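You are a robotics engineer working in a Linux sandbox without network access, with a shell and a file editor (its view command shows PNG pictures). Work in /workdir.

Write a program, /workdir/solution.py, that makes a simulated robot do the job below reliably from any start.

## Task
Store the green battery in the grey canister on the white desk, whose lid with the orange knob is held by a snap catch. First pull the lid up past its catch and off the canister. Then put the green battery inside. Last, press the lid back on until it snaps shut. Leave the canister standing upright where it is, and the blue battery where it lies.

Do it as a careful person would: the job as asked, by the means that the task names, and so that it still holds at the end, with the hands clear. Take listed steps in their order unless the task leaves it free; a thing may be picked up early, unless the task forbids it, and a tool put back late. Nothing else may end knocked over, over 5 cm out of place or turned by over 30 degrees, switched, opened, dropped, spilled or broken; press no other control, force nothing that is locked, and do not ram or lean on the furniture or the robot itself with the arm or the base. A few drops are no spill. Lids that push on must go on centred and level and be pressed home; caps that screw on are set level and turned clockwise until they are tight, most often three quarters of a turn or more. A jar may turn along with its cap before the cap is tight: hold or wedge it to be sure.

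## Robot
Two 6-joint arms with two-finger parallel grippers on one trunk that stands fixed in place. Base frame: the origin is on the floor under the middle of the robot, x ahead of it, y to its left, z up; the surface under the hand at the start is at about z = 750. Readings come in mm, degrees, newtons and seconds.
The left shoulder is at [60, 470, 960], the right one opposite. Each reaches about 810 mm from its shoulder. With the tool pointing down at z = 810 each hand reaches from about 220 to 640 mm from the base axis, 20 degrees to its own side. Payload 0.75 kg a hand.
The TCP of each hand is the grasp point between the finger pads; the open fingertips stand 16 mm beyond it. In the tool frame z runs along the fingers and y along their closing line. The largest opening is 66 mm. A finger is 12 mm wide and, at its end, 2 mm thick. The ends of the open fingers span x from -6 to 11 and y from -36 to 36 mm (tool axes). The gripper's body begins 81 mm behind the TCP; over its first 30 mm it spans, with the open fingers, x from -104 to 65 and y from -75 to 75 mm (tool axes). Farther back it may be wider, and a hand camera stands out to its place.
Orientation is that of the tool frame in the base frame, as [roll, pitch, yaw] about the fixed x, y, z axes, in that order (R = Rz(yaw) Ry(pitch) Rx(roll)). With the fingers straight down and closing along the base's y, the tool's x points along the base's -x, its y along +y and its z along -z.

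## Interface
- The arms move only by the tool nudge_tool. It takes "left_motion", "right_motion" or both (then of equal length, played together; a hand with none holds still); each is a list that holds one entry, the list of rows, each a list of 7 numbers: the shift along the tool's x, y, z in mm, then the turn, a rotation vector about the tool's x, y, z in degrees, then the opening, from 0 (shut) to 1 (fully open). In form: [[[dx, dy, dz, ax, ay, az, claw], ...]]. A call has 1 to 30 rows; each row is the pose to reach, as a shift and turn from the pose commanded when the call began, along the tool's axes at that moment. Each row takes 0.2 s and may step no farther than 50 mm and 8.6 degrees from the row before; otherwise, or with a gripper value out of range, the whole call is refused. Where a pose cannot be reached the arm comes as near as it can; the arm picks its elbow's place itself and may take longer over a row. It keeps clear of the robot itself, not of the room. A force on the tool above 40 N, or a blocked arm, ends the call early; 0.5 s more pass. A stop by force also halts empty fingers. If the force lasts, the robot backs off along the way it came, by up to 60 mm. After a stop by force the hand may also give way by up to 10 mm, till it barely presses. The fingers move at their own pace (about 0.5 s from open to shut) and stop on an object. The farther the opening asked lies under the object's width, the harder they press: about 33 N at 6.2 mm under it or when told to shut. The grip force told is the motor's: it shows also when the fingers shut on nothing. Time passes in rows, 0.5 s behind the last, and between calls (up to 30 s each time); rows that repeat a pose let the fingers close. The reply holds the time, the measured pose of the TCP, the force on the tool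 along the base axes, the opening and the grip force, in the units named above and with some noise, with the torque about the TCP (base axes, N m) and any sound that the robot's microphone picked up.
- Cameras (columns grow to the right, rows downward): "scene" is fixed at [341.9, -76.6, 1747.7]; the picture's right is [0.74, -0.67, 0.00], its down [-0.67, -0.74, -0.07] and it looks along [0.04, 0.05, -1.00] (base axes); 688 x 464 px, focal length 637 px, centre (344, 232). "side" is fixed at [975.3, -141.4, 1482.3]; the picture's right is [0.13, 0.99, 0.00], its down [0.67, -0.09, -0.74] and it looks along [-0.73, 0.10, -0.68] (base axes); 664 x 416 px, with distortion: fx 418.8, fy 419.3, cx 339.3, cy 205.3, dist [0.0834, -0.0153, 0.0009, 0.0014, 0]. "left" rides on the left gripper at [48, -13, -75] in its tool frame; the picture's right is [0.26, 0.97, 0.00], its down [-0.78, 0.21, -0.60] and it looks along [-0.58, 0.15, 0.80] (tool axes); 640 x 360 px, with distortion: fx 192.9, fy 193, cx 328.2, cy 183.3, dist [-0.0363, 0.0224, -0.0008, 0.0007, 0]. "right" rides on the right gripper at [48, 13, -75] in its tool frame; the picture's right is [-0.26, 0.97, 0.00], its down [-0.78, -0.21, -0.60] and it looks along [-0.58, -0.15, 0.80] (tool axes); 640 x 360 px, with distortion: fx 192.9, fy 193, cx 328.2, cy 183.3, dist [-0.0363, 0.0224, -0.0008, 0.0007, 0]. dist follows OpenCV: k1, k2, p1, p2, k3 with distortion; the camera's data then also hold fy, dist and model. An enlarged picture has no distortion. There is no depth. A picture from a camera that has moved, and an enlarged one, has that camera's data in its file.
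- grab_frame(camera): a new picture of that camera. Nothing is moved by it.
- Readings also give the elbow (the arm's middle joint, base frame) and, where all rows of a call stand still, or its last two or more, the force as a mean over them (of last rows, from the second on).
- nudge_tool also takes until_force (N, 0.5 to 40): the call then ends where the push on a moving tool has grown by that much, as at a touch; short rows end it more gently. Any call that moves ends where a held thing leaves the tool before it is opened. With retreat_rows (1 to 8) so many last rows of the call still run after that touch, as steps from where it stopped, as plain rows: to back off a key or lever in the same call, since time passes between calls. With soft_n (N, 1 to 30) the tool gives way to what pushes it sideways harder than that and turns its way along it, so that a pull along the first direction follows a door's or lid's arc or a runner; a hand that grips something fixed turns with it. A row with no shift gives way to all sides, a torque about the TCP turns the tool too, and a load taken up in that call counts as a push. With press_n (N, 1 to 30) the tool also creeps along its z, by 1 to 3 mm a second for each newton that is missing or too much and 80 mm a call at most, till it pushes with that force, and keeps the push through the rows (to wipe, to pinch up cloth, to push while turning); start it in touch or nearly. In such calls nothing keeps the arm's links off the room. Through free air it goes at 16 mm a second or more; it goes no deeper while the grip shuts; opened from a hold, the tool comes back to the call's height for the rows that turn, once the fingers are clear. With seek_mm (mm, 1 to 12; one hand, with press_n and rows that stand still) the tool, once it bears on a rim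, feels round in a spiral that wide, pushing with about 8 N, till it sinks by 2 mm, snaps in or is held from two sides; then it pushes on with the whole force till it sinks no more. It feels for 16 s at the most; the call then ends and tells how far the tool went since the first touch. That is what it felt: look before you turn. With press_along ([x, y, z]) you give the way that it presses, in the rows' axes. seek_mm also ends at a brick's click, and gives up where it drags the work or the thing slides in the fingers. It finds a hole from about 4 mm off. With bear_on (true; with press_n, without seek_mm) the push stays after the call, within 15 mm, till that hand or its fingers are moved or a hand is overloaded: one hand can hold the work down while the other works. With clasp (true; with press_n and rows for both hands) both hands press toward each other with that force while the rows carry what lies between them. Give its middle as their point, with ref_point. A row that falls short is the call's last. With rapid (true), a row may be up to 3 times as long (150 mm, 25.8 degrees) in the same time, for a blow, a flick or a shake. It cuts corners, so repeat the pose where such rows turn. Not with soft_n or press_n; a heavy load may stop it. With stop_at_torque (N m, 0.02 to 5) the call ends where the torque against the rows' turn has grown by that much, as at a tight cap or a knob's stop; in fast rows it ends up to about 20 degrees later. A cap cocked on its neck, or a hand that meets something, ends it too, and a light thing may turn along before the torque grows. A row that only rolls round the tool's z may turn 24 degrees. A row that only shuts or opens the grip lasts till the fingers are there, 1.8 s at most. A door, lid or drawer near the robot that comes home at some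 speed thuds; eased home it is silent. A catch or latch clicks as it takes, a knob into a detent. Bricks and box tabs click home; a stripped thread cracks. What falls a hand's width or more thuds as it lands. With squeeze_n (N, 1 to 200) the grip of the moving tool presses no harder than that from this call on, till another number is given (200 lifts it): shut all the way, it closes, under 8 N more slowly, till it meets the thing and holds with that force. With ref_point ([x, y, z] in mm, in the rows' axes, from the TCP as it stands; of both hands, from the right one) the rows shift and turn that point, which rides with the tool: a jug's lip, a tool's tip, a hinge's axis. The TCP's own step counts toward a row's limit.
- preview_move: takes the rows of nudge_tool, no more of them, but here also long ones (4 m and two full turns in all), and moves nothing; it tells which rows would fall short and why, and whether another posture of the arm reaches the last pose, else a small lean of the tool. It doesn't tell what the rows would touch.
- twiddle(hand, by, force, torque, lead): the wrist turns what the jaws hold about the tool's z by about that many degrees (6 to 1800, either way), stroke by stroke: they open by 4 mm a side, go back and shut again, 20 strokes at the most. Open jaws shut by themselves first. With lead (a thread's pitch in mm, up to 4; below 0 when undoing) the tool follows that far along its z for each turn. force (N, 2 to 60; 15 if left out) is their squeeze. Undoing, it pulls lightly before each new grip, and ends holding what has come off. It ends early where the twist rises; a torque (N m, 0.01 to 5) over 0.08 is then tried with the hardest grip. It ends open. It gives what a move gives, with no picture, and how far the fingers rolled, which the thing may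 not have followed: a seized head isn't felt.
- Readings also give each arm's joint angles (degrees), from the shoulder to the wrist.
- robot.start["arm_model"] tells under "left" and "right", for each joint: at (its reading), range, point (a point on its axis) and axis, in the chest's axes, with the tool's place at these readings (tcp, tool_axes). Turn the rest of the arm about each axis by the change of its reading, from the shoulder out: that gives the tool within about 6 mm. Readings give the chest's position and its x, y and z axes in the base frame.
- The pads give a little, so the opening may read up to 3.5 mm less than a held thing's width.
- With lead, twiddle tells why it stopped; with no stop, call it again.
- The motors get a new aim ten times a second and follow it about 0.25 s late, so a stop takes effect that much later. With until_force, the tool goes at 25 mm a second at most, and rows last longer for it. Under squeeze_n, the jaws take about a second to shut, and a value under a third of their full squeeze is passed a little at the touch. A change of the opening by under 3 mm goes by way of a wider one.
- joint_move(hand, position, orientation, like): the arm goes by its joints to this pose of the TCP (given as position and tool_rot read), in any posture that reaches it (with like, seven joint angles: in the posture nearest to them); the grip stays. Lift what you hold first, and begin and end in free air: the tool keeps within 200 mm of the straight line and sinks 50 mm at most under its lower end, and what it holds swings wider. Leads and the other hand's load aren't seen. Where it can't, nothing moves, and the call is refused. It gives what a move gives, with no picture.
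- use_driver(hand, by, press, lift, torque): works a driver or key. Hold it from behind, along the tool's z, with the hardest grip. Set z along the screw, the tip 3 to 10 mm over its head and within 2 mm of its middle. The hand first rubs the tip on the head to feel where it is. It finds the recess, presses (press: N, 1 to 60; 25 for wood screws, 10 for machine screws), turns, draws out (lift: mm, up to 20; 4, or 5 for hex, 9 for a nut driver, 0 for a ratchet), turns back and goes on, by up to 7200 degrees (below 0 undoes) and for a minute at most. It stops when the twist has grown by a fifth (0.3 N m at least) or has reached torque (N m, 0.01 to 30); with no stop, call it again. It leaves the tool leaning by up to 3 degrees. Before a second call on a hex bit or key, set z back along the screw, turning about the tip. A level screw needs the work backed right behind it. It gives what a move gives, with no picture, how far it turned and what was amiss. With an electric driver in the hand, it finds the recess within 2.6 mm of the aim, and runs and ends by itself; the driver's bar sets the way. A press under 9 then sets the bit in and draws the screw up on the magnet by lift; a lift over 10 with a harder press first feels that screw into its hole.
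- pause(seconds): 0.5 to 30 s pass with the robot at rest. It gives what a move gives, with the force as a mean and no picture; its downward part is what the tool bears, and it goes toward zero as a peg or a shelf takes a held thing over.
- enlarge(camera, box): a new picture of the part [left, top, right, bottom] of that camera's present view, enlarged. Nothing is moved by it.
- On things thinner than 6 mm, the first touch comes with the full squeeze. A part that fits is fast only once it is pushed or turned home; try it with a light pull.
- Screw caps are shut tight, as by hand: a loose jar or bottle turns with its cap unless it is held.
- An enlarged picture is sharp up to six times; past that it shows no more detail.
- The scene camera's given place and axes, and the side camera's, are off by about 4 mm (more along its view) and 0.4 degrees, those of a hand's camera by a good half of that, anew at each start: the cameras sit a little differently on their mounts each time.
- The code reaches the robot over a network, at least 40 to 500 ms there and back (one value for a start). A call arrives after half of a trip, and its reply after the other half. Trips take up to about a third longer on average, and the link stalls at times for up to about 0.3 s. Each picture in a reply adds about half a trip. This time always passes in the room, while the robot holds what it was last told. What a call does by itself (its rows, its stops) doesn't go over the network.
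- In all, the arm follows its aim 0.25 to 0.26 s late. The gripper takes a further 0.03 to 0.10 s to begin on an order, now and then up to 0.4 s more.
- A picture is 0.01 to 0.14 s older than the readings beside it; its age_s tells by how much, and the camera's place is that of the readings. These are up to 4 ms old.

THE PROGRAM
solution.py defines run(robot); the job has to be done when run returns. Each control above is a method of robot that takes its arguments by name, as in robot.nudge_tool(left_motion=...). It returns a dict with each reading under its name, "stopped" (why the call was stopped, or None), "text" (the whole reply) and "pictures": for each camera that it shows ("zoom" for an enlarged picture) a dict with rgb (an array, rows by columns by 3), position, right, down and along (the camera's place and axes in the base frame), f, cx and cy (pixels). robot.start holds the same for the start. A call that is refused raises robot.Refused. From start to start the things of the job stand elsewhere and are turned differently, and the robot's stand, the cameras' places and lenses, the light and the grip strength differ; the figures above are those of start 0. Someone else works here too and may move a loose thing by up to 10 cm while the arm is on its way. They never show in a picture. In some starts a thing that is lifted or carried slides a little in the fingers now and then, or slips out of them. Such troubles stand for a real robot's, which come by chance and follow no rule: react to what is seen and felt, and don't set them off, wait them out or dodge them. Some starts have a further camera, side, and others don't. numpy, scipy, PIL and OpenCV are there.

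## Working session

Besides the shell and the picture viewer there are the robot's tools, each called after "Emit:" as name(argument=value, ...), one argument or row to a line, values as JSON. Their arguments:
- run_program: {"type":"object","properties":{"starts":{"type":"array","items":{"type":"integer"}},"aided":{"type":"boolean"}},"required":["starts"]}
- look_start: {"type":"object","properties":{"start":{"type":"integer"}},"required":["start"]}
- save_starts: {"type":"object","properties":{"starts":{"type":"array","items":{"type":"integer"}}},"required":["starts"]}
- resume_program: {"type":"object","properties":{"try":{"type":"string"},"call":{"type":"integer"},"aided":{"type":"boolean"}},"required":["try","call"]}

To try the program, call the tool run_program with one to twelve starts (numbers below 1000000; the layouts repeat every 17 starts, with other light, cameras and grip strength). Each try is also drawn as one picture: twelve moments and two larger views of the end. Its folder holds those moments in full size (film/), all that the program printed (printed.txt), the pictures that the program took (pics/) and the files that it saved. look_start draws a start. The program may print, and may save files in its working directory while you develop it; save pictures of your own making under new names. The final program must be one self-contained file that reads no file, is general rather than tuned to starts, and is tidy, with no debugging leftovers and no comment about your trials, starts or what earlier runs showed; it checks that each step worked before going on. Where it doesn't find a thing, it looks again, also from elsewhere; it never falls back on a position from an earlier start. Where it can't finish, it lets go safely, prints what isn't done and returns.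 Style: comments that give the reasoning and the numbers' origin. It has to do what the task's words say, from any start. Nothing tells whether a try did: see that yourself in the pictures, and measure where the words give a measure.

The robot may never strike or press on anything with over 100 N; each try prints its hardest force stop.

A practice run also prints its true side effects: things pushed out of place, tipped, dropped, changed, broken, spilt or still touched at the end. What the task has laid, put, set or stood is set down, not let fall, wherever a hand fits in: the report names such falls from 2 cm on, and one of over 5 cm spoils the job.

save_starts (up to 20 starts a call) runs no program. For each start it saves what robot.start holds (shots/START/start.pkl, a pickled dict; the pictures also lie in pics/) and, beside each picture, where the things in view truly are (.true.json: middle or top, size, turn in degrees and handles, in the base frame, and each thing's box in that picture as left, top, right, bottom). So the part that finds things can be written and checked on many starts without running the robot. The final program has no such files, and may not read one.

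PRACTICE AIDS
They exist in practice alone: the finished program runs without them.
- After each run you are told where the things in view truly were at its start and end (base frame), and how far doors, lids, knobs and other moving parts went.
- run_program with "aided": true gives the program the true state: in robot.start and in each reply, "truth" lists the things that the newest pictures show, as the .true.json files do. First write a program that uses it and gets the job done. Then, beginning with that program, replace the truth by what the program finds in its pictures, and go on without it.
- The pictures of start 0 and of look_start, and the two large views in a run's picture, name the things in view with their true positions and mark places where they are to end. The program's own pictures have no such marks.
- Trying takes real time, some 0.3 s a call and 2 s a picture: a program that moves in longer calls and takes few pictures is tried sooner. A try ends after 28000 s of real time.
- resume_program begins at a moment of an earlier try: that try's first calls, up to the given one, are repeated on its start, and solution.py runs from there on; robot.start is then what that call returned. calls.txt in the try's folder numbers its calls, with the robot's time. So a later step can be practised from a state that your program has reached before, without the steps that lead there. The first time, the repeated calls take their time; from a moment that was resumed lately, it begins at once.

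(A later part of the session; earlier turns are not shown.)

```bash
cd /workdir && cat src/3_plan.py
```

```text
# ---------------------------------------------------------------- planning

PLATE_X, PLATE_Z = 183.0, 835.0           # front edge and top of the plate that the arms stand on
KNOB_GRIP = np.array([2.5, 0.0, 7.5])     # the knob's widest part here leaves the tips 4 mm over the lid
EDGE_GRIP = np.array([3.4, 0.0, 4.0])     # a dish's edge here leaves the tips 2 mm over its bottom
DEEPEST = 66.0                            # the TCP under the rim; rail and hand camera meet the rim at 71
LONGEST_FALL = 44.0                       # of the battery's middle, well under 50; its lower end falls less far

# Reach to spare.  In a nearly straight arm the joints' friction reads as a force of
# 16 N over the sine of the elbow's bend, and 40 N stop the move; these give 25 and 37 N.
EASY_SLACK, LEAST_SLACK = 38.0, 15.0


class Desk:
    """A map of the bare desk: the largest light, plain area round some places known to be on it."""

    CELL = 4.0

    def __init__(self, scene, hand, places):
        self.places = [at_height(place, DESK_Z) for place in places]
        self.points, pixels = scene.grid(Pose(np.mean(self.places, axis=0)), 420, self.CELL)
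        # A hand's camera fills in where the scene camera's view ends.  It may point
        # 4 degrees off, which is 30 mm on the desk right under it, and more farther out.
        filled = (self.room_in(self.bare(hand)) > 30) & (length((self.points - hand.pose.p)[..., :2]) < 450)
        self.room = self.room_in(np.where(scene.shows(pixels), self.bare(scene), filled))

    def bare(self, view):
        pixels = view.project(self.points)
        shade = np.log(sample(cv2.GaussianBlur(view.rgb.mean(2), (0, 0), 2.0), pixels) + 20)
        near = np.min([length(self.points - place) for place in self.places], axis=0) < 160
        light = shade > np.percentile(shade[near], 80) - 0.45         # shadows pass, the floor does not
        plain = light & (np.hypot(*np.gradient(shade)) < 0.017) & view.shows(pixels)
        labels, _ = ndimage.label(ndimage.binary_opening(plain, iterations=5))
        return self.within_edges(labels == 1 + np.bincount(labels[near], minlength=2)[1:].argmax(), view)

    def within_edges(self, area, view):
        """Cut the area off along its long straight borders: against a white wall the desk's edge may fade out."""
        contours = cv2.findContours(area.astype(np.uint8), cv2.RETR_LIST, cv2.CHAIN_APPROX_NONE)[0]
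        for contour in contours:
            columns, rows = cv2.approxPolyDP(contour, 2.0, True)[:, 0].T
            corners = self.points[rows, columns]
            for a, b in zip(corners, np.roll(corners, -1, axis=0)):
                outward = unit(np.cross(UP, b - a))
                seen = view.shows(view.project((a + b) / 2 + outward * 16))   # or the border is only the view's
                if length(b - a) > 150 and seen and all((place - a) @ outward < 0 for place in self.places):
                    area = area & ((self.points - a) @ outward < 2 * self.CELL)
        return area

    def room_in(self, area):
        return self.CELL * ndimage.distance_transform_edt(np.pad(area, 1))[1:-1, 1:-1]

    def spots(self, least):
        """Places, 24 mm apart, with at least that much bare desk all round, and how much they have.

        The map is surest near the things, so only the ground there counts.
        """
        points, room = self.points[::6, ::6], self.room[::6, ::6]
        good = (room >= least) & (length(points - np.mean(self.places, axis=0)) < 300)
        return list(zip(points[good], room[good]))

    def room_at(self, place):
        column, row = np.clip((place - self.points[0, 0])[:2] / self.CELL + 0.5, 0, len(self.room) - 1).astype(int)
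        return self.room[row, column]

    def rule_out(self, place):
        self.room = np.minimum(self.room, self.room_in(length((self.points - place)[..., :2]) > LID_RADIUS))


def gaps_to_post(balls, middle, radius, top):
    """Distance of each ball from an upright cylinder on the desk."""
    beside, above = length(balls[:, :2] - middle[:2]) - radius, balls[:, 2] - top
    outside = np.hypot(np.maximum(beside, 0), np.maximum(above, 0))
    return outside + np.minimum(np.maximum(beside, above), 0) - balls[:, 3]


def short_of(value, wanted):
    return max(0.0, wanted - value)


def knob_grip(arm, place, lean):
    """The tool pose that holds the knob of a level lid at `place`."""
    return pose_with(KNOB_GRIP, place + UP * KNOB_Z, arm.outward(place, lean))


def lid_lean(arm, places):
    """The lean at which the arm can hold the lid 50 mm higher than the rim over all these places."""
    return max(arm.least_lean(at_height(place, RIM_Z + 50 + KNOB_Z + KNOB_GRIP[2]), EASY_SLACK) for place in places)


def lid_slack(arm, places):
    """The reach that the arm has to spare at that lean, with the lid as high as it is carried."""
    lean = lid_lean(arm, places)
    return min(arm.slack(knob_grip(arm, at_height(place, RIM_Z + 40), lean)) for place in places)


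def carrying_lid(arm, place, axis=UP):
    """The tool pose that has the lid at `place` with that axis, however it sits in the fingers."""
    R = arm.outward(place)
    return pose_with(arm.held.p, place, swing(UP, axis) @ swing(R @ arm.held.axis, UP) @ R)


def offering_lid(arm, lid):
    """The tool pose that holds the lid on edge as `lid`, with the hand camera on top: so the wrist stays high."""
    R = leaning(heading(-lid.axis), -90)
    return pose_with(arm.held.p, lid.p, swing(R @ arm.held.axis, lid.axis) @ R)


def plunge(arm, rim, depth):
    """The tool pose, as upright as the reach lets it be, with the TCP that far inside the canister."""
    lean = arm.least_lean(rim - UP * depth, np.interp(depth, (-70, DEEPEST), (EASY_SLACK, LEAST_SLACK + 3)))
    depth = min(depth, DEEPEST - 60 * np.tan(np.radians(lean)))       # leaning lowers the hand camera
    return pose_with(np.array([1.0, 0.0, -depth]), rim, arm.outward(rim, lean))


class CellGrip:
    """A grip on a lying battery, with the fingers leaning toward `yaw`, which is `slant` off its axis.

    The gripper is wider than the canister and cannot reach its floor.  So the
    usual grip is across one end: when the fingers are upright, the battery
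    points down and its free end gets as near to the floor as it can.  The
    closing fingers straighten out a slant of up to 30 degrees.  A grip from
    end to end only serves to fetch the battery from an awkward place.
    """

    KINDS = list(itertools.product((0, -10, 10, -20, 20, -30, 30, 90, -70, 70), range(0, 61, 4)))   # slant, lean

    def __init__(self, arm, yaw, slant, lean):
        self.arm, self.yaw, self.slant, self.lean = arm, yaw, slant, lean
        self.R = leaning(yaw, lean)
        self.end_to_end = abs(slant) > 45
        self.opening = 63 if self.end_to_end else 28 + 0.3 * abs(slant)       # about 7 mm to spare on either side
        # The fingers' lowest corner is on the desk: a battery held 2 mm nearer to the
        # tips gets squeezed out.  Its end stands out behind their rear edge, which
        # slopes by 12.4 degrees.
        edge = np.array([TIP_X[1], 0, TIP_Z]) - about_y(-12.4)[:, 2] * CELL_RADIUS / np.cos(np.radians(lean + 12.4))
        behind = 17 if self.end_to_end else 3 + 0.14 * abs(slant)
        self.middle = edge - about_y(lean)[:, 0] * (CELL_LENGTH / 2 - behind)

    def at(self, place):
        """The tool pose that has the battery's middle at `place`."""
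        return pose_with(self.middle, place, self.R)

    def depth_of(self, held):
        """How far a battery, at that pose in the tool, has its axis from the fingers' lowest corner."""
        offset = held.p - [TIP_X[1], 0, TIP_Z]
        return -(offset - held.axis * (offset @ held.axis)) @ about_y(self.lean)[:, 2]

    def unlike(self, other):
        """The angle between two grips, up to 60, which also stands for the other arm."""
        return min(length(turn_vector(self.R @ other.R.T)), 60) if self.arm is other.arm else 60


class Room:
    """Where things were last seen, and the moves that keep clear of them."""

    def __init__(self, arms):
        self.arms = arms
        self.desk = None
        self.can = None                   # the middle of its rim
        self.lid = self.green = self.blue = None
        self.missed = []                  # grips that did not get the battery; a retry goes another way
        self.relays = 0                   # how often it has been laid elsewhere for a better grip

    def other(self, arm):
        return self.arms[arm is self.arms[0]]

    def nearer_arm(self):
        return min(self.arms, key=lambda arm: length(self.can - arm.shoulder))

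    def shift_surroundings(self, offset):
        """An arm that finds the green battery a little off would find the things round it as far off."""
        offset = at_height(offset, 0)
        self.can, self.lid = self.can + offset, self.lid.shifted(offset)
        self.blue = self.blue and self.blue.shifted(offset)

    def clearance(self, balls, other):
        """Distance of each of an arm's balls from the things, the robot's plate and the other arm's balls."""
        posts = []
        if self.can is not None:
            posts.append((self.can, CAN_RADIUS, RIM_Z))
        if self.lid:
            posts += [(self.lid.p, LID_RADIUS, self.lid.p[2] + 24), (self.lid.p, 11, self.lid.p[2] + LID_HEIGHT)]
        if self.blue:
            posts.append((self.blue.p, 32, CELL_Z + CELL_RADIUS))
        plate = np.hypot(np.maximum(balls[:, 0] - PLATE_X, 0), np.maximum(balls[:, 2] - PLATE_Z, 0))
        apart = (length(balls[:, None, :3] - other[:, :3]) - other[:, 3]).min(1)
        return np.min([np.minimum(plate, apart) - balls[:, 3]] + [gaps_to_post(balls, *post) for post in posts], axis=0)

    def way(self, arm, goal):
        """Stations to the joints `goal`, with the hand raised at either end where that helps.

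        The moving tool trails by some 20 mm and a load may swing down, so nearness
        costs until the gap is about 70 mm.
        """
        other = self.other(arm).balls(self.other(arm).aim)

        def gaps(q):
            balls = arm.balls(q)
            return np.minimum(self.clearance(balls, other), balls[:, 2] - balls[:, 3] - DESK_Z)

        def nearness(a, b):
            steps = np.abs((b - a) / [2, 2, 3, 5, 5, 8]).max()        # of about 20 mm
            along = np.array([gaps(q) for q in np.linspace(a, b, int(steps) + 2)])
            return steps * np.exp(-along / 15).sum(1).mean() if along.min() > least else np.inf

        def raised(end):
            """By the shoulder alone, which any reach allows; or the canister's height up, or up and back."""
            pose = arm.pose_at(end)
            lifts = [pose.shifted(UP * 140), pose.shifted((UP - pose.axis) * 80)]
            stations = [end - rise * np.eye(6)[1] for rise in (0, 8, 16, 26)]
            stations += filter(arm.allows, [arm.solve(lift, end) for lift in lifts if arm.slack(lift) > EASY_SLACK])
            return [(q, 0.01 * np.abs(q - end).max() + nearness(end, q)) for q in stations]

        least = min(gaps(arm.aim).min() - 4, gaps(goal).min() - 4, 12)
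        pairs = itertools.product(raised(arm.aim), raised(goal))
        return cheapest([(first + nearness(a, b) + last, [a, b, goal]) for (a, first), (b, last) in pairs],
                        f"there is no clear way for the {arm.side} arm")

    def gap(self, arm, pose, opening):
        return self.clearance(arm.balls(arm.solve(pose), opening), self.other(arm).resting).min()

    def strain(self, arm, pose, opening=OPEN):
        """How awkward it is to come down on this pose from 40 mm above; infinite where it can't be done.

        The weights make each shortfall comparable with a millimetre of the battery's fall.
        """
        poses = [pose, pose.shifted(UP * 40)]
        slack = min(map(arm.slack, poses))
        if slack < LEAST_SLACK:
            return np.inf
        joints = [arm.solve(pose) for pose in poses]
        if not all(map(arm.allows, joints)) or np.abs(joints[0] - joints[1]).max() > 40:
            return np.inf
        gap = min(self.gap(arm, pose, opening) for pose in poses)
        if gap < 3:
            return np.inf
        bend = min(abs(q[4]) for q in joints)         # a straight wrist has to spin to make small turns
        under_wrist = self.desk.room_at(pose.p - pose.axis * arm.hand)    # over bare desk nothing is in its way
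        return (0.3 * short_of(slack, EASY_SLACK) + 0.25 * short_of(gap, 30) + 2 * short_of(gap, 12)
                + 0.25 * short_of(bend, 20) + 0.02 * short_of(under_wrist, 80))

    def fall(self, grip):
        """How far the battery's middle would drop in the canister."""
        if grip.end_to_end:
            return np.inf
        inside = self.can[2] - plunge(grip.arm, self.can, DEEPEST).apply(grip.middle)[2]
        return RIM_Z - inside - FLOOR_Z - CELL_RADIUS

    def cell_grip(self, present=None, loyalty=0.0):
        """The cost and the best of the grips on the green battery; a degree off the `present` one costs `loyalty`.

        A first relay costs a little more than the longest fall that is wanted, each further one much more.
        """
        def bias(grip):
            like_missed = sum(short_of(grip.unlike(old), 25) for old in self.missed)
            return loyalty * grip.unlike(present or grip) + 0.6 * like_missed

        return self.best_grip(self.green, CellGrip.KINDS, LONGEST_FALL + 8 + 40 * self.relays, bias)

    def best_grip(self, cell, kinds, relay_cost=np.inf, bias=lambda grip: 0.0):
        best = np.inf, None
        for (slant, lean), arm, sign in itertools.product(kinds, self.arms, (-1, 1)):
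            grip = CellGrip(arm, heading(sign * cell.axis) + slant, slant, lean)
            cost = self.strain(arm, grip.at(cell.p), grip.opening)
            cost += 0.3 * min(abs(slant), 100 - abs(slant)) + 0.2 * abs(lean - 40)
            if cost < best[0]:
                fall = self.fall(grip)
                cost += min(fall + max(0.0, fall - LONGEST_FALL), relay_cost) + bias(grip)
                best = min(best, (cost, grip), key=lambda choice: choice[0])
        return best

    def cell_spot(self, grip):
        """The tool pose, if any, that lays the held battery where a grip for a shorter fall can be had."""
        arm, best = grip.arm, (np.inf, None)
        for (spot, room), turned in itertools.product(self.desk.spots(50)[::2], range(-80, 81, 20)):
            place, yaw = at_height(spot, CELL_Z), heading(spot - arm.shoulder) + turned
            pose = CellGrip(arm, yaw, grip.slant, grip.lean).at(place)
            cost = self.strain(arm, pose) + 0.02 * length(place - self.green.p) + 0.1 * short_of(room, 90)
            if cost < best[0]:
                laid = Pose(place, about_z(yaw + 90 * grip.end_to_end) @ about_y(90))
                more, second = self.best_grip(laid, [(0, 28), (0, 40)])
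                if cost + more < best[0] and self.fall(second) < self.fall(grip) - 5:
                    best = cost + more, pose
        return best[1]

    def edge_grip(self, arms, dish):
        """An arm, and its tool pose in the lid's frame, for taking the overturned lid by its edge."""
        choices = []
        for arm, where, side, lean in itertools.product(arms, range(0, 360, 20), (-90, 90), (0, 15, 30, 45)):
            grip = pose_with(EDGE_GRIP, about_z(where)[:, 0] * DISH_RADIUS, about_z(where + side) @ about_y(-lean))
            pose = dish @ grip
            cost = self.strain(arm, pose, 24) + self.strain(arm, pose.backed(80), 24) + 0.1 * lean
            choices.append((cost + 0.05 * length(turn_vector(pose.R @ arm.outward(pose.p).T)), (arm, grip)))
        return cheapest(choices, "the overturned lid lies out of reach")

    def lid_spot(self, arms, holder=None):
        """An arm and a free spot for the lid, if any: near the canister and out of the way to the green battery.

        That arm reaches both.  A `holder` that is to lay the lid there must reach
        the spot too; that leaves so few that one in the way has to do.
        """
        grip = self.cell_grip()[1]
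        reaching = grip.arm.balls(grip.arm.solve(grip.at(self.green.p))) if grip else np.array([[*self.green.p, 30]])
        best = np.inf, None
        for arm, (spot, room) in itertools.product(arms, self.desk.spots(LID_RADIUS + 14)):
            lean, slack = lid_lean(arm, [self.can, spot]), lid_slack(arm, [self.can, spot])
            slack = min(slack, lid_slack(holder, [spot])) if holder else slack
            beside = length(spot - self.green.p) - LID_RADIUS - CELL_LENGTH / 2
            apart = min(beside, gaps_to_post(reaching, spot, LID_RADIUS, DESK_Z + LID_HEIGHT).min())
            if slack > LEAST_SLACK and (beside if holder else apart) > 15:
                cost = self.strain(arm, knob_grip(arm, spot, lean)) + 0.4 * lean + 0.02 * length(spot - self.can)
                cost += short_of(slack, EASY_SLACK) + 0.15 * short_of(room, 110) + 0.2 * short_of(apart, 60)
                if holder:
                    cost += self.strain(holder, knob_grip(holder, spot, lid_lean(holder, [spot])))
                if self.blue:                         # the lid is better not carried over it
                    cost += 0.05 * short_of(length((np.linspace(spot, self.can) - self.blue.p)[:, :2]).min(), 90)
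                best = min(best, (cost, (arm, spot)), key=lambda choice: choice[0])
        return best[1]


def cheapest(choices, complaint):
    cost, choice = min(choices, key=lambda pair: pair[0], default=(np.inf, None))
    if cost == np.inf:
        raise Trouble(complaint)
    return choice
```

```bash
cd /workdir && sed -n 1,330p src/4_job.py
```

```text
# ---------------------------------------------------------------- the job

NEAR = 35.0       # cameras and arms differ by less; a thing found farther off has been moved


def need(found, what):
    if found is None:
        raise Trouble(f"the hand camera does not show {what}")
    return found


def lid_hull(lid, margin):
    return lid.apply(lathe([(LID_RADIUS + margin, 0), (LID_RADIUS + margin, 18)], 32))


class Job:
    """The steps of the job.  Each starts with empty hands and a fresh look, so each can be begun again."""

    def __init__(self, robot):
        self.robot = robot
        self.sounds = []
        self.arms = [Arm(robot, side, self.sounds) for side in ("left", "right")]
        self.cameras = [Camera(robot, name) for name in ("scene", "side") if name in robot.start["pictures"]]
        self.room = Room(self.arms)
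        self.lid_arm = self.spot = None   # which arm lays the lid aside, and where
        self.pickup = None                # the tool pose at which an overturned lid was taken
        self.grip = None                  # the grip on the battery
        self.regrips = 2                  # so often a battery held too shallowly is laid back and taken anew
        self.let_go_inside = False
        for arm in self.arms:
            arm.resync()

    # Getting about and finding things

    def travel(self, arm, goal):
        if arm.slack(goal) < LEAST_SLACK or not arm.allows(arm.solve(goal), 1.5):
            raise Trouble(f"the {arm.side} arm does not reach {np.round(goal.p)}")
        self.park(self.room.other(arm))
        arm.sweep(self.room.way(arm, arm.solve(goal)))

    def park(self, *arms):
        for arm in arms:
            if np.abs(arm.aim - arm.rest).max() > 3:
                arm.claw = 1.0
                arm.sweep(self.room.way(arm, arm.rest))

    def set_down(self, arm, goal, opening):
        """A place that does not take the load is struck off the map."""
        try:
            return arm.set_down(goal, opening)
        finally:
            if arm.cargo:
                self.room.desk.rule_out(goal.apply(arm.held.p))

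    def lookouts(self):
        """Take the hands' cameras from place to place, 400 mm over the desk: near and far, inward and ahead."""
        first = self.arms[0] if self.room.can is None else self.room.nearer_arm()
        for arm in (first, self.room.other(first)):
            self.park(self.room.other(arm))
            arm.claw = 1.0
            for base, pitch in ((55, 97), (55, 65), (15, 65), (15, 97)):
                arm.sweep(self.room.way(arm, arm.signs * [base, 0.0, 85, 0, pitch, 0]))
                yield arm

    def search(self, what, finder, eyes=None):
        """Try one camera after another; unless told otherwise, the fixed ones and then the hands'."""
        for eye in eyes or itertools.chain(self.cameras, self.lookouts()):
            found = finder(eye)
            if found:
                return found
        raise Trouble(f"no camera shows {what}")

    def spot_lid(self, eye):
        """Only its size in an enlarged picture tells whether the lid is on the canister or on the desk."""
        heights = [RIM_Z - SKIRT] if self.room.can is None else [RIM_Z - SKIRT, DESK_Z]
        views = (eye.look(lid_hull(guess, 30)) for guess in find_knobs(eye.look(), heights))
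        return next(filter(None, (find_lid(view, heights, 5.0, 5.0) for view in views)), None)

    def spot_dish(self, eye):
        """It is sought as a level ring first, whose radius lies between the two of its tilted edge."""
        can, view = self.room.can, eye.look()
        view.hide(can + lathe([(CAN_RADIUS + 8, 0), (CAN_RADIUS + 8, -CAN_HEIGHT)], 24))
        near = find_ring(view, Pose(at_height(can, DISH_Z)), 51, 400, 3.0)[0].p
        return find_dish(eye.look(ball(near, 90)), near)

    def spot_rim(self, eye):
        rim = Pose(self.room.can)
        for span in (130, 20):                        # things get moved by up to 100 mm
            near = at_height(rim.p, RIM_Z)
            view = eye.look(near + lathe([(RIM_RADIUS + span, 0)], 16))
            view.hide(lid_hull(self.room.lid, 6))     # it is as round as the rim
            rim = find_rim(view, near, span, 3.0)
            if not rim:
                break
        return rim

    def spot_cell(self, eye):
        """The green battery if it shows on the desk; notes the blue one too."""
        room, view = self.room, eye.look()
        room.blue = find_cell(view, "blue", room.can) or room.blue
        cell = find_cell(view, "green", room.green.p if room.green else room.can)
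        return cell if cell and CAN_RADIUS < length((cell.p - room.can)[:2]) < 600 else None

    def survey(self):
        """Park the arms and find the lid and the canister anew; tell whether the lid lies on it."""
        room = self.room
        self.park(*self.arms)
        try:
            lid = self.search("the lid's knob", self.spot_lid).p
        except Trouble:
            if not self.lid_arm:
                raise
            self.turn_lid_back()                      # a lid that slips out half over the rim lands on its knob
            return self.survey()
        covered = lid[2] > DESK_Z + CAN_HEIGHT / 2
        room.lid = Pose(at_height(lid, RIM_Z - SKIRT if covered else DESK_Z))     # a far camera misjudges heights
        room.can = at_height(lid if covered else self.search("the canister", self.spot_rim).p, RIM_Z)
        return covered

    def see_lid(self, arm, guess, shift, tilt):
        view = arm.look(lid_hull(guess, 3 * shift))
        lid = best_fit(view, lid_outline, [guess], shift, tilt) or find_lid(view, [guess.p[2]], 5.0, 8.0)
        # Seen flat on, its sides are as grey as the desk; where it is expected anyhow, less outline will do.
        return need(lid or best_fit(view, lid_outline, [guess], shift, tilt, 0.42), "the lid")

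    def see_rim(self, arm, span, tilt):
        view = arm.look(self.room.can + lathe([(RIM_RADIUS + span, 0)], 16))
        if arm.cargo == "lid":
            view.hide(lid_hull(arm.pose @ arm.held, 2))
        return need(find_rim(view, self.room.can, span, tilt), "the canister's rim")

    def see_cell(self, arm, margin, tilt):
        view = arm.look(ball(self.room.green.p, CELL_LENGTH / 2 + margin))
        cell = need(fit_cell(view, self.room.green, tilt), "the green battery")
        return arm.level(cell, unit(at_height(cell.axis, 0)))

    def measure_rim(self, arm, over):
        """Go to the pose `over(rim)` and measure from there where the rim is and how the hand is tilted."""
        room = self.room
        for _ in range(3):
            expected = room.can
            self.travel(arm, over(expected))
            room.can = need(self.spot_rim(arm), "the canister's rim").p
            room.can = arm.level(self.see_rim(arm, 12, 4.0), UP).p
            if length(room.can - expected) < NEAR:
                arm.slide(over(room.can))
                room.can = arm.level(self.see_rim(arm, 8, 2.0), UP).p
                return
        raise Trouble("the canister does not stay in one place")

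    # The lid

    def take_lid(self, arm, lean):
        def over(height):
            return knob_grip(arm, room.lid.p + UP * height, lean)

        room, expected = self.room, self.room.lid.p
        self.travel(arm, over(50))
        arm.calibrate()
        room.lid = arm.level(need(self.spot_lid(arm), "the lid"), UP)
        if length(room.lid.p - expected) > NEAR:
            raise Trouble("the lid has been moved")
        arm.claw = 44 / OPEN
        arm.slide(over(20))
        room.lid = arm.level(self.see_lid(arm, room.lid, 3.0, 2.0), UP)
        arm.slide(over(0), 5)
        arm.settle(over(0), KNOB_GRIP, (1.0, 1.2), 4)
        arm.take("lid", room.lid, (15, 24))
        room.lid = None
        self.check_held_lid(arm)

    def check_held_lid(self, arm):
        """The knob may have slid or turned in the fingers."""
        lid = self.see_lid(arm, arm.pose @ arm.held, 3.0, 4.0)
        arm.held = arm.pose.inverse() @ lid
        return lid

    def check_canister(self, arm):
        """See, with the lid in hand, that the canister stands open where it stood.

        The lid hides the rim; from 50 mm to the side that has more desk under it,
        a third of it shows.  A leaning hand's camera looks farther ahead, so that
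        one also keeps back, by a millimetre a degree.
        """
        room = self.room
        ahead, side, _ = about_z(heading(room.can - arm.shoulder)).T
        side = max(side, -side, key=lambda way: sum(room.desk.room_at(room.can + way * far) for far in (90, 130, 170)))
        self.carry_lid(arm, room.can + side * 50 - ahead * min(angle_between(arm.held.axis, -UP), 28))
        if length(self.see_rim(arm, 16, 0.001).p - room.can) > 9:         # the hand's twist accounts for 5 mm
            raise Trouble("the canister has moved")

    def carry_lid(self, arm, goal):
        """Take the lid up to 32 mm over the rim and across to over `goal`, level: if it slips out, it lands flat."""
        for place in (arm.pose.apply(arm.held.p), goal):
            arm.slide(carrying_lid(arm, at_height(place, self.room.can[2] + 32)), 14)
            with contextlib.suppress(Trouble):        # the fingers' opening tells that it is still held
                self.check_held_lid(arm)

    def lay_lid_aside(self, arm):
        self.carry_lid(arm, self.spot)
        arm.slide(carrying_lid(arm, self.spot + UP * 35), 14)
        self.room.lid = self.set_down(arm, carrying_lid(arm, self.spot), 44)
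        arm.slide(arm.pose.shifted(UP * 45))

    def pull_lid(self, arm):
        self.take_lid(arm, lid_lean(arm, [self.room.can, self.spot]))
        self.room.can = arm.pose.apply(arm.held.p) + UP * SKIRT
        arm.slide(arm.pose.shifted(UP * 30), 3)       # straight up, so that the canister is not tipped
        self.check_canister(arm)
        self.lay_lid_aside(arm)

    def take_lid_off(self):
        def free_spot(arm):
            room.desk = Desk(scene, arm.look(), [room.can, room.green.p])
            return room.lid_spot(self.arms)

        room = self.room
        if self.survey():
            room.green = self.search("the green battery", self.spot_cell)
            self.park(*self.arms)
            scene = self.cameras[0].look()
            self.lid_arm, self.spot = self.search("a free spot for the lid within reach", free_spot, self.lookouts())
            self.pull_lid(self.lid_arm)

    def seat_lid(self, arm):
        """Hook the lid's near edge over the rim, then level it and lower it.

        It has less than a millimetre of play on the rim, which is finer than the
        arm can place it.  Its hooked edge centres it from 3 mm off.
        """
        rim = self.room.can
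        ahead = unit(at_height(rim - arm.shoulder, 0))

        def at(beyond, dip, tilt):
            """Its middle that far beyond the rim's, its near edge that far under the rim."""
            sine, cosine = np.sin(np.radians(tilt)), np.cos(np.radians(tilt))
            return carrying_lid(arm, rim + ahead * beyond + UP * (RIM_RADIUS * sine - dip), UP * cosine - ahead * sine)

        arm.slide(at(-24, -10, 10), 5)
        self.check_held_lid(arm)
        arm.slide(at(-11, 5.5, 10), 3)                # a third of its edge now hangs round the rim
        arm.settle(at(-11, 5.5, 10), arm.held.p, (2.0, 1.2), 3)
        for station in ((2, 5.5, 10), (2.5, 8, 6), (3, 8, 2), (1.5, 10, 0), (0.5, 14, 0), (0.5, 17, 0)):
            if not self.latched:
                arm.slide(at(*station), 1.5)
        lid = self.check_held_lid(arm)
        # With one side of its edge on the rim it would tilt by 6 degrees or more and stay 4 mm up.
        if not self.latched and (rim[2] - lid.p[2] < SKIRT - 4 or angle_between(lid.axis, UP) > 4):
            raise Trouble("the lid does not go on")
        self.room.can = at_height(lid.p, rim[2])

    def press_lid(self, arm):
        """Press the seated lid home; tell whether the catch has taken.

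        The lightest pull on the knob undoes the catch, so the fingers let go
        first and press with their tips on either side of it.  The joints give
        by about a millimetre a newton: the last step presses with some 20 N.
        """
        seated = carrying_lid(arm, self.room.can - UP * SKIRT)
        arm.ease_off()                                # fingers that open while bearing down drag the canister along
        arm.release(36)
        for depth in range(6, 27, 4):
            arm.slide(seated.shifted(-UP * depth), 3)
            if depth >= 14 and self.latched:
                break
        arm.slide(seated.shifted(UP * 40), 5)
        return self.latched

    @property
    def latched(self):
        """The catch snaps as it takes and pops as it gives."""
        sounds = " ".join(self.sounds)
        return sounds.rfind("snap") > sounds.rfind("pop")

    def put_lid_on(self):
        room = self.room
        if self.survey():                             # after a slip or a miss: begin again from the desk
            if self.latched:
                return
            self.pull_lid(self.lid_arm)
        self.spot = at_height(room.lid.p, DESK_Z)
        places = [self.spot, room.can]
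        arm = self.lid_arm = min(self.arms, key=lambda arm: (lid_lean(arm, places), -lid_slack(arm, places)))
        lean = lid_lean(arm, places)
        # The hand's errors change with its posture, so the rim is measured from the one that will place the lid.
        self.measure_rim(arm, lambda rim: knob_grip(arm, rim + UP * 10, lean))
        skew = arm.skew
        self.take_lid(arm, lean)
        arm.slide(arm.pose.shifted(UP * 40), 5)
        arm.skew = skew
        self.check_canister(arm)
        self.seat_lid(arm)
        if not self.press_lid(arm):
            raise Trouble("the catch does not snap")
        room.lid = self.see_lid(arm, Pose(room.can - UP * SKIRT), 4.0, 2.0)

    # The battery

    def choose_grip(self, loyalty=0.0):
        self.grip = cheapest([self.room.cell_grip(self.grip, loyalty)], "the green battery lies out of reach")
        return self.grip

    def reach_cell(self):
        """Get over the battery, planning anew with each look, and ever less ready to change the plan."""
        room, self.grip = self.room, None
        self.choose_grip()
        for loyalty in (0.15, 0.6, 2.0, 6.0, 20.0):
            expected, planned = room.green.p, self.grip
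            arm, above = planned.arm, planned.at(expected + UP * 40)
            arm.claw = 1.0 if room.gap(arm, above, OPEN) > 20 else planned.opening / OPEN
            self.travel(arm, above)
            arm.calibrate()
            room.green = need(find_cell(arm.look(), "green", expected), "the green battery")
            room.green = self.see_cell(arm, 20, 6.0)
            in_place = length(room.green.p - expected) < NEAR
            if in_place:
                room.shift_surroundings(room.green.p - expected)
            if self.choose_grip(loyalty).unlike(planned) < 25 and in_place:
                return self.grip
        raise Trouble("no plan for gripping the green battery holds")

    def take_cell(self):
        room = self.room
        try:
            grip = self.reach_cell()
            arm = grip.arm
            arm.claw = grip.opening / OPEN
            arm.slide(grip.at(room.green.p + UP * 18), 6)
            arm.settle(grip.at(room.green.p + UP * 18), grip.middle, (2, 3), 2)
            room.green = self.see_cell(arm, 8, 2.0)
```

```bash
cd /workdir && sed -n 330,700p src/4_job.py
```

```text
            room.green = self.see_cell(arm, 8, 2.0)
            arm.touch_down(grip.at(room.green.p), grip.middle, 5)
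            arm.take("battery", room.green, (10.5, grip.opening - 9))
        except Trouble:
            room.missed += [self.grip] if self.grip else []
            raise
        arm.slide(grip.at(room.green.p + UP * 40), 6)
        if self.regrips and not grip.end_to_end:      # from end to end, the fingers hide too much of it
            self.check_held_cell(arm)
        return arm

    def check_held_cell(self, arm):
        """Lay back a battery that has slid half its radius toward the fingertips: it is not fit to be carried."""
        grip = self.grip
        along = about_y(grip.lean)[:, 0]
        straight = arm.pose @ Pose(grip.middle, swing(UP, along * np.sign(along @ arm.held.axis)))
        cell = best_fit(arm.look(ball(straight.p, 40)), cell_outline, [straight, straight.shifted(-UP * 5)], 2.0, 6.0)
        if cell:
            arm.held = arm.pose.inverse() @ cell
            if grip.depth_of(arm.held) < CELL_RADIUS / 2:
                self.regrips -= 1
                self.room.green = arm.set_down(grip.at(self.room.green.p), grip.opening)
                raise Trouble("the battery has slid in the fingers")

    def lay_cell_down(self, arm, goal):
        self.travel(arm, goal.shifted(UP * 40))
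        self.room.green = self.set_down(arm, goal, self.grip.opening)
        arm.slide(goal.shifted(UP * 40))

    def over_canister(self, arm):
        """Get over the mouth, high enough for a battery that hangs straight down."""
        self.measure_rim(arm, lambda rim: plunge(arm, rim, -75))

    def cell_inside(self, eye):
        return shows_cell_inside(eye.look(self.room.can + lathe([(RIM_RADIUS + 10, 0)], 16)), self.room.can)

    def cell_stored(self):
        """A battery that does not show on the desk was let go in the canister, or may have slipped into it."""
        if self.let_go_inside or any(map(self.cell_inside, self.cameras)):
            return True
        arm = self.room.nearer_arm()
        self.over_canister(arm)
        return self.cell_inside(arm)

    def lower_cell_in(self, arm):
        room = self.room
        widest = np.array([0.0, 0.0, -50.0])          # of the fingers, which leave the mouth 5 mm all round
        self.over_canister(arm)
        arm.slide(plunge(arm, room.can, -10))
        room.can = self.see_rim(arm, 10, 0.001).p
        arm.slide(plunge(arm, room.can, 20), 6)
        arm.settle(plunge(arm, room.can, 20), widest, (1.0, 2), 3)
        arm.slide(plunge(arm, room.can, DEEPEST), 5)
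        arm.settle(plunge(arm, room.can, DEEPEST), widest, (1.5, 1.5), 2)
        if arm.pose.p[2] > plunge(arm, room.can, DEEPEST).p[2] + 6:
            raise Trouble("the fingers do not get down into the canister")
        arm.release(18)                               # any wider and they would touch the wall
        room.green, self.let_go_inside = arm.pose @ arm.held, True
        self.withdraw(arm)

    def store_cell(self):
        room = self.room
        while True:
            if self.survey():
                raise Trouble("the lid lies on the canister again")
            loose = next(filter(None, map(self.spot_cell, self.cameras)), None)
            if not loose and self.cell_stored():
                return
            room.green = loose or self.search("the green battery", self.spot_cell)
            arm, self.let_go_inside = self.take_cell(), False
            better = room.relays < 4 and room.fall(self.grip) > LONGEST_FALL and room.cell_spot(self.grip)
            if not better:
                break
            room.relays += 1
            self.lay_cell_down(arm, better)
        if self.grip.end_to_end:                      # the fingers are then wider than the canister's mouth
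            raise Trouble("there is no spot where the green battery can be gripped across")
        self.lower_cell_in(arm)
        if not self.cell_inside(arm):
            raise Trouble("the green battery does not show in the canister")

    # After trouble

    def close_in(self, arm, lid, grip, outline):
        """Bring the open fingers to `grip`, a tool pose in the lid's frame, with a last look on the way."""
        arm.slide((lid @ grip).backed(25))
        lid = need(best_fit(arm.look(lid_hull(lid, 12)), outline, [lid], 4.0, 4.0, 0.42), "the lid")
        arm.slide(lid @ grip, 5)
        arm.settle(lid @ grip, KNOB_GRIP, (1.5, 1.5), 3)
        return lid

    def take_dish(self, arms):
        dish = self.search("the lid, either way up", self.spot_dish)
        for distance in (80, 60):                     # its tilt shows better from nearer
            arm, grip = self.room.edge_grip(arms, dish)
            self.travel(arm, (dish @ grip).backed(distance))
            arm.calibrate()
            seen = need(find_dish(arm.look(ball(dish.p, 90)), dish.p), "the overturned lid")
            dish = Pose(seen.p, swing(dish.axis, seen.axis) @ dish.R)
        arm.claw = 24 / OPEN
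        arm.take("lid's edge", self.close_in(arm, dish, grip, dish_outline), (-3, 5))
        self.pickup = arm.pose
        arm.slide(arm.pose.shifted(UP * 40), 5)
        return arm

    def turn_lid_back(self):
        """One hand lifts the overturned lid by its edge and holds the knob out to the other, which lays it down."""
        room, room.lid = self.room, None
        room.green = next(filter(None, map(self.spot_cell, self.cameras)), room.green)    # it may have been hit
        spots = {taker: room.lid_spot(self.arms, taker) for taker in self.arms}
        giver = self.take_dish([room.other(taker) for taker in self.arms if spots[taker]])
        taker = room.other(giver)
        self.lid_arm, self.spot = spots[taker]
        # As nearly over that spot as both arms reach, and with both grippers clear of the canister's height.
        place = at_height(np.clip(self.spot[:2], (350, -60), (450, 60)), RIM_Z + 140)
        lid = Pose(place, about_z(heading(taker.shoulder - giver.shoulder)) @ about_y(90))
        self.travel(giver, offering_lid(giver, lid))
        grip = pose_with(KNOB_GRIP, UP * KNOB_Z, leaning(0, lid_lean(taker, [self.spot])))
        taker.claw = 44 / OPEN
        taker.sweep(room.way(taker, taker.solve((lid @ grip).shifted(lid.axis * 70))))
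        view = taker.look(lid_hull(lid, 45))
        lid = self.see_lid(taker, find_ring(view, lid, LID_RADIUS, 45, 3.0)[0], 8.0, 8.0)
        lid = self.close_in(taker, lid, grip, lid_outline)
        with contextlib.suppress(Trouble):            # no harm if the lid leaves the giver as these fingers shut
            taker.grip(0)
        taker.take("lid", lid, (15, 24))
        giver.release(24)
        giver.resync()
        giver.slide(giver.pose.shifted(-lid.axis * 60))
        self.travel(taker, carrying_lid(taker, at_height(self.spot, RIM_Z + 32)))
        self.lay_lid_aside(taker)

    def withdraw(self, arm):
        """Draw the hand straight up out of the canister, or off what it is over."""
        can = self.room.can
        if can is not None and length((arm.pose.p - can)[:2]) < CAN_RADIUS and arm.pose.p[2] < can[2] + TIP_Z:
            middle = at_height(arm.pose.p - arm.pose.axis * (can[2] - arm.pose.p[2]), can[2])
            arm.slide(plunge(arm, middle, 10), 6)
            arm.slide(plunge(arm, middle, -70), 12)
        elif arm.pose.p[2] < RIM_Z + 90:
            raised = [arm.pose.shifted(UP * height) for height in (45, 30, 15, 0)]
            arm.slide(next((pose for pose in raised if arm.slack(pose) > LEAST_SLACK), arm.pose), 5)

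    def free_hands(self):
        """Set down what is held, and get the fingers clear of everything."""
        for arm in self.arms:
            if not arm.cargo and not arm.claw and arm.opening > 3:    # shut on something, but amiss
                arm.grip(min(arm.opening + 10, OPEN))
            self.withdraw(arm)
            if arm.cargo == "lid":
                if not self.room.desk.room_at(self.spot):
                    _, self.spot = need(self.room.lid_spot([arm]), "another free spot for the lid")
                self.lay_lid_aside(arm)
            elif arm.cargo == "lid's edge":
                self.travel(arm, self.pickup.shifted(UP * 40))
                arm.slide(self.pickup, 5)
                arm.release(24)
                self.withdraw(arm)
            elif arm.cargo:
                self.lay_cell_down(arm, self.grip.at(self.room.green.p))


def run(robot):
    job = Job(robot)
    steps = [(job.take_lid_off, "the lid is not off the canister"),
             (job.store_cell, "the green battery is not in the canister"),
             (job.put_lid_on, "the lid is not snapped back on"),
             (lambda: job.park(*job.arms), "the hands are not parked")]

    def attempt(step, times, troubled=False):
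        for _ in range(times):
            try:
                if troubled:
                    job.free_hands()
                step()
                return True
            except (Trouble, robot.Refused) as trouble:
                print(f"Trouble: {trouble}.")
                troubled = True
        return False

    for done, (step, _) in enumerate(steps):
        if not attempt(step, 8):
            attempt(steps[-1][0], 3, troubled=True)
            print("Not done: " + "; ".join(words for _, words in steps[done:max(done + 1, 3)]) + ".")
            return
    print("Done: the green battery is in the canister and the lid has snapped shut.")
```

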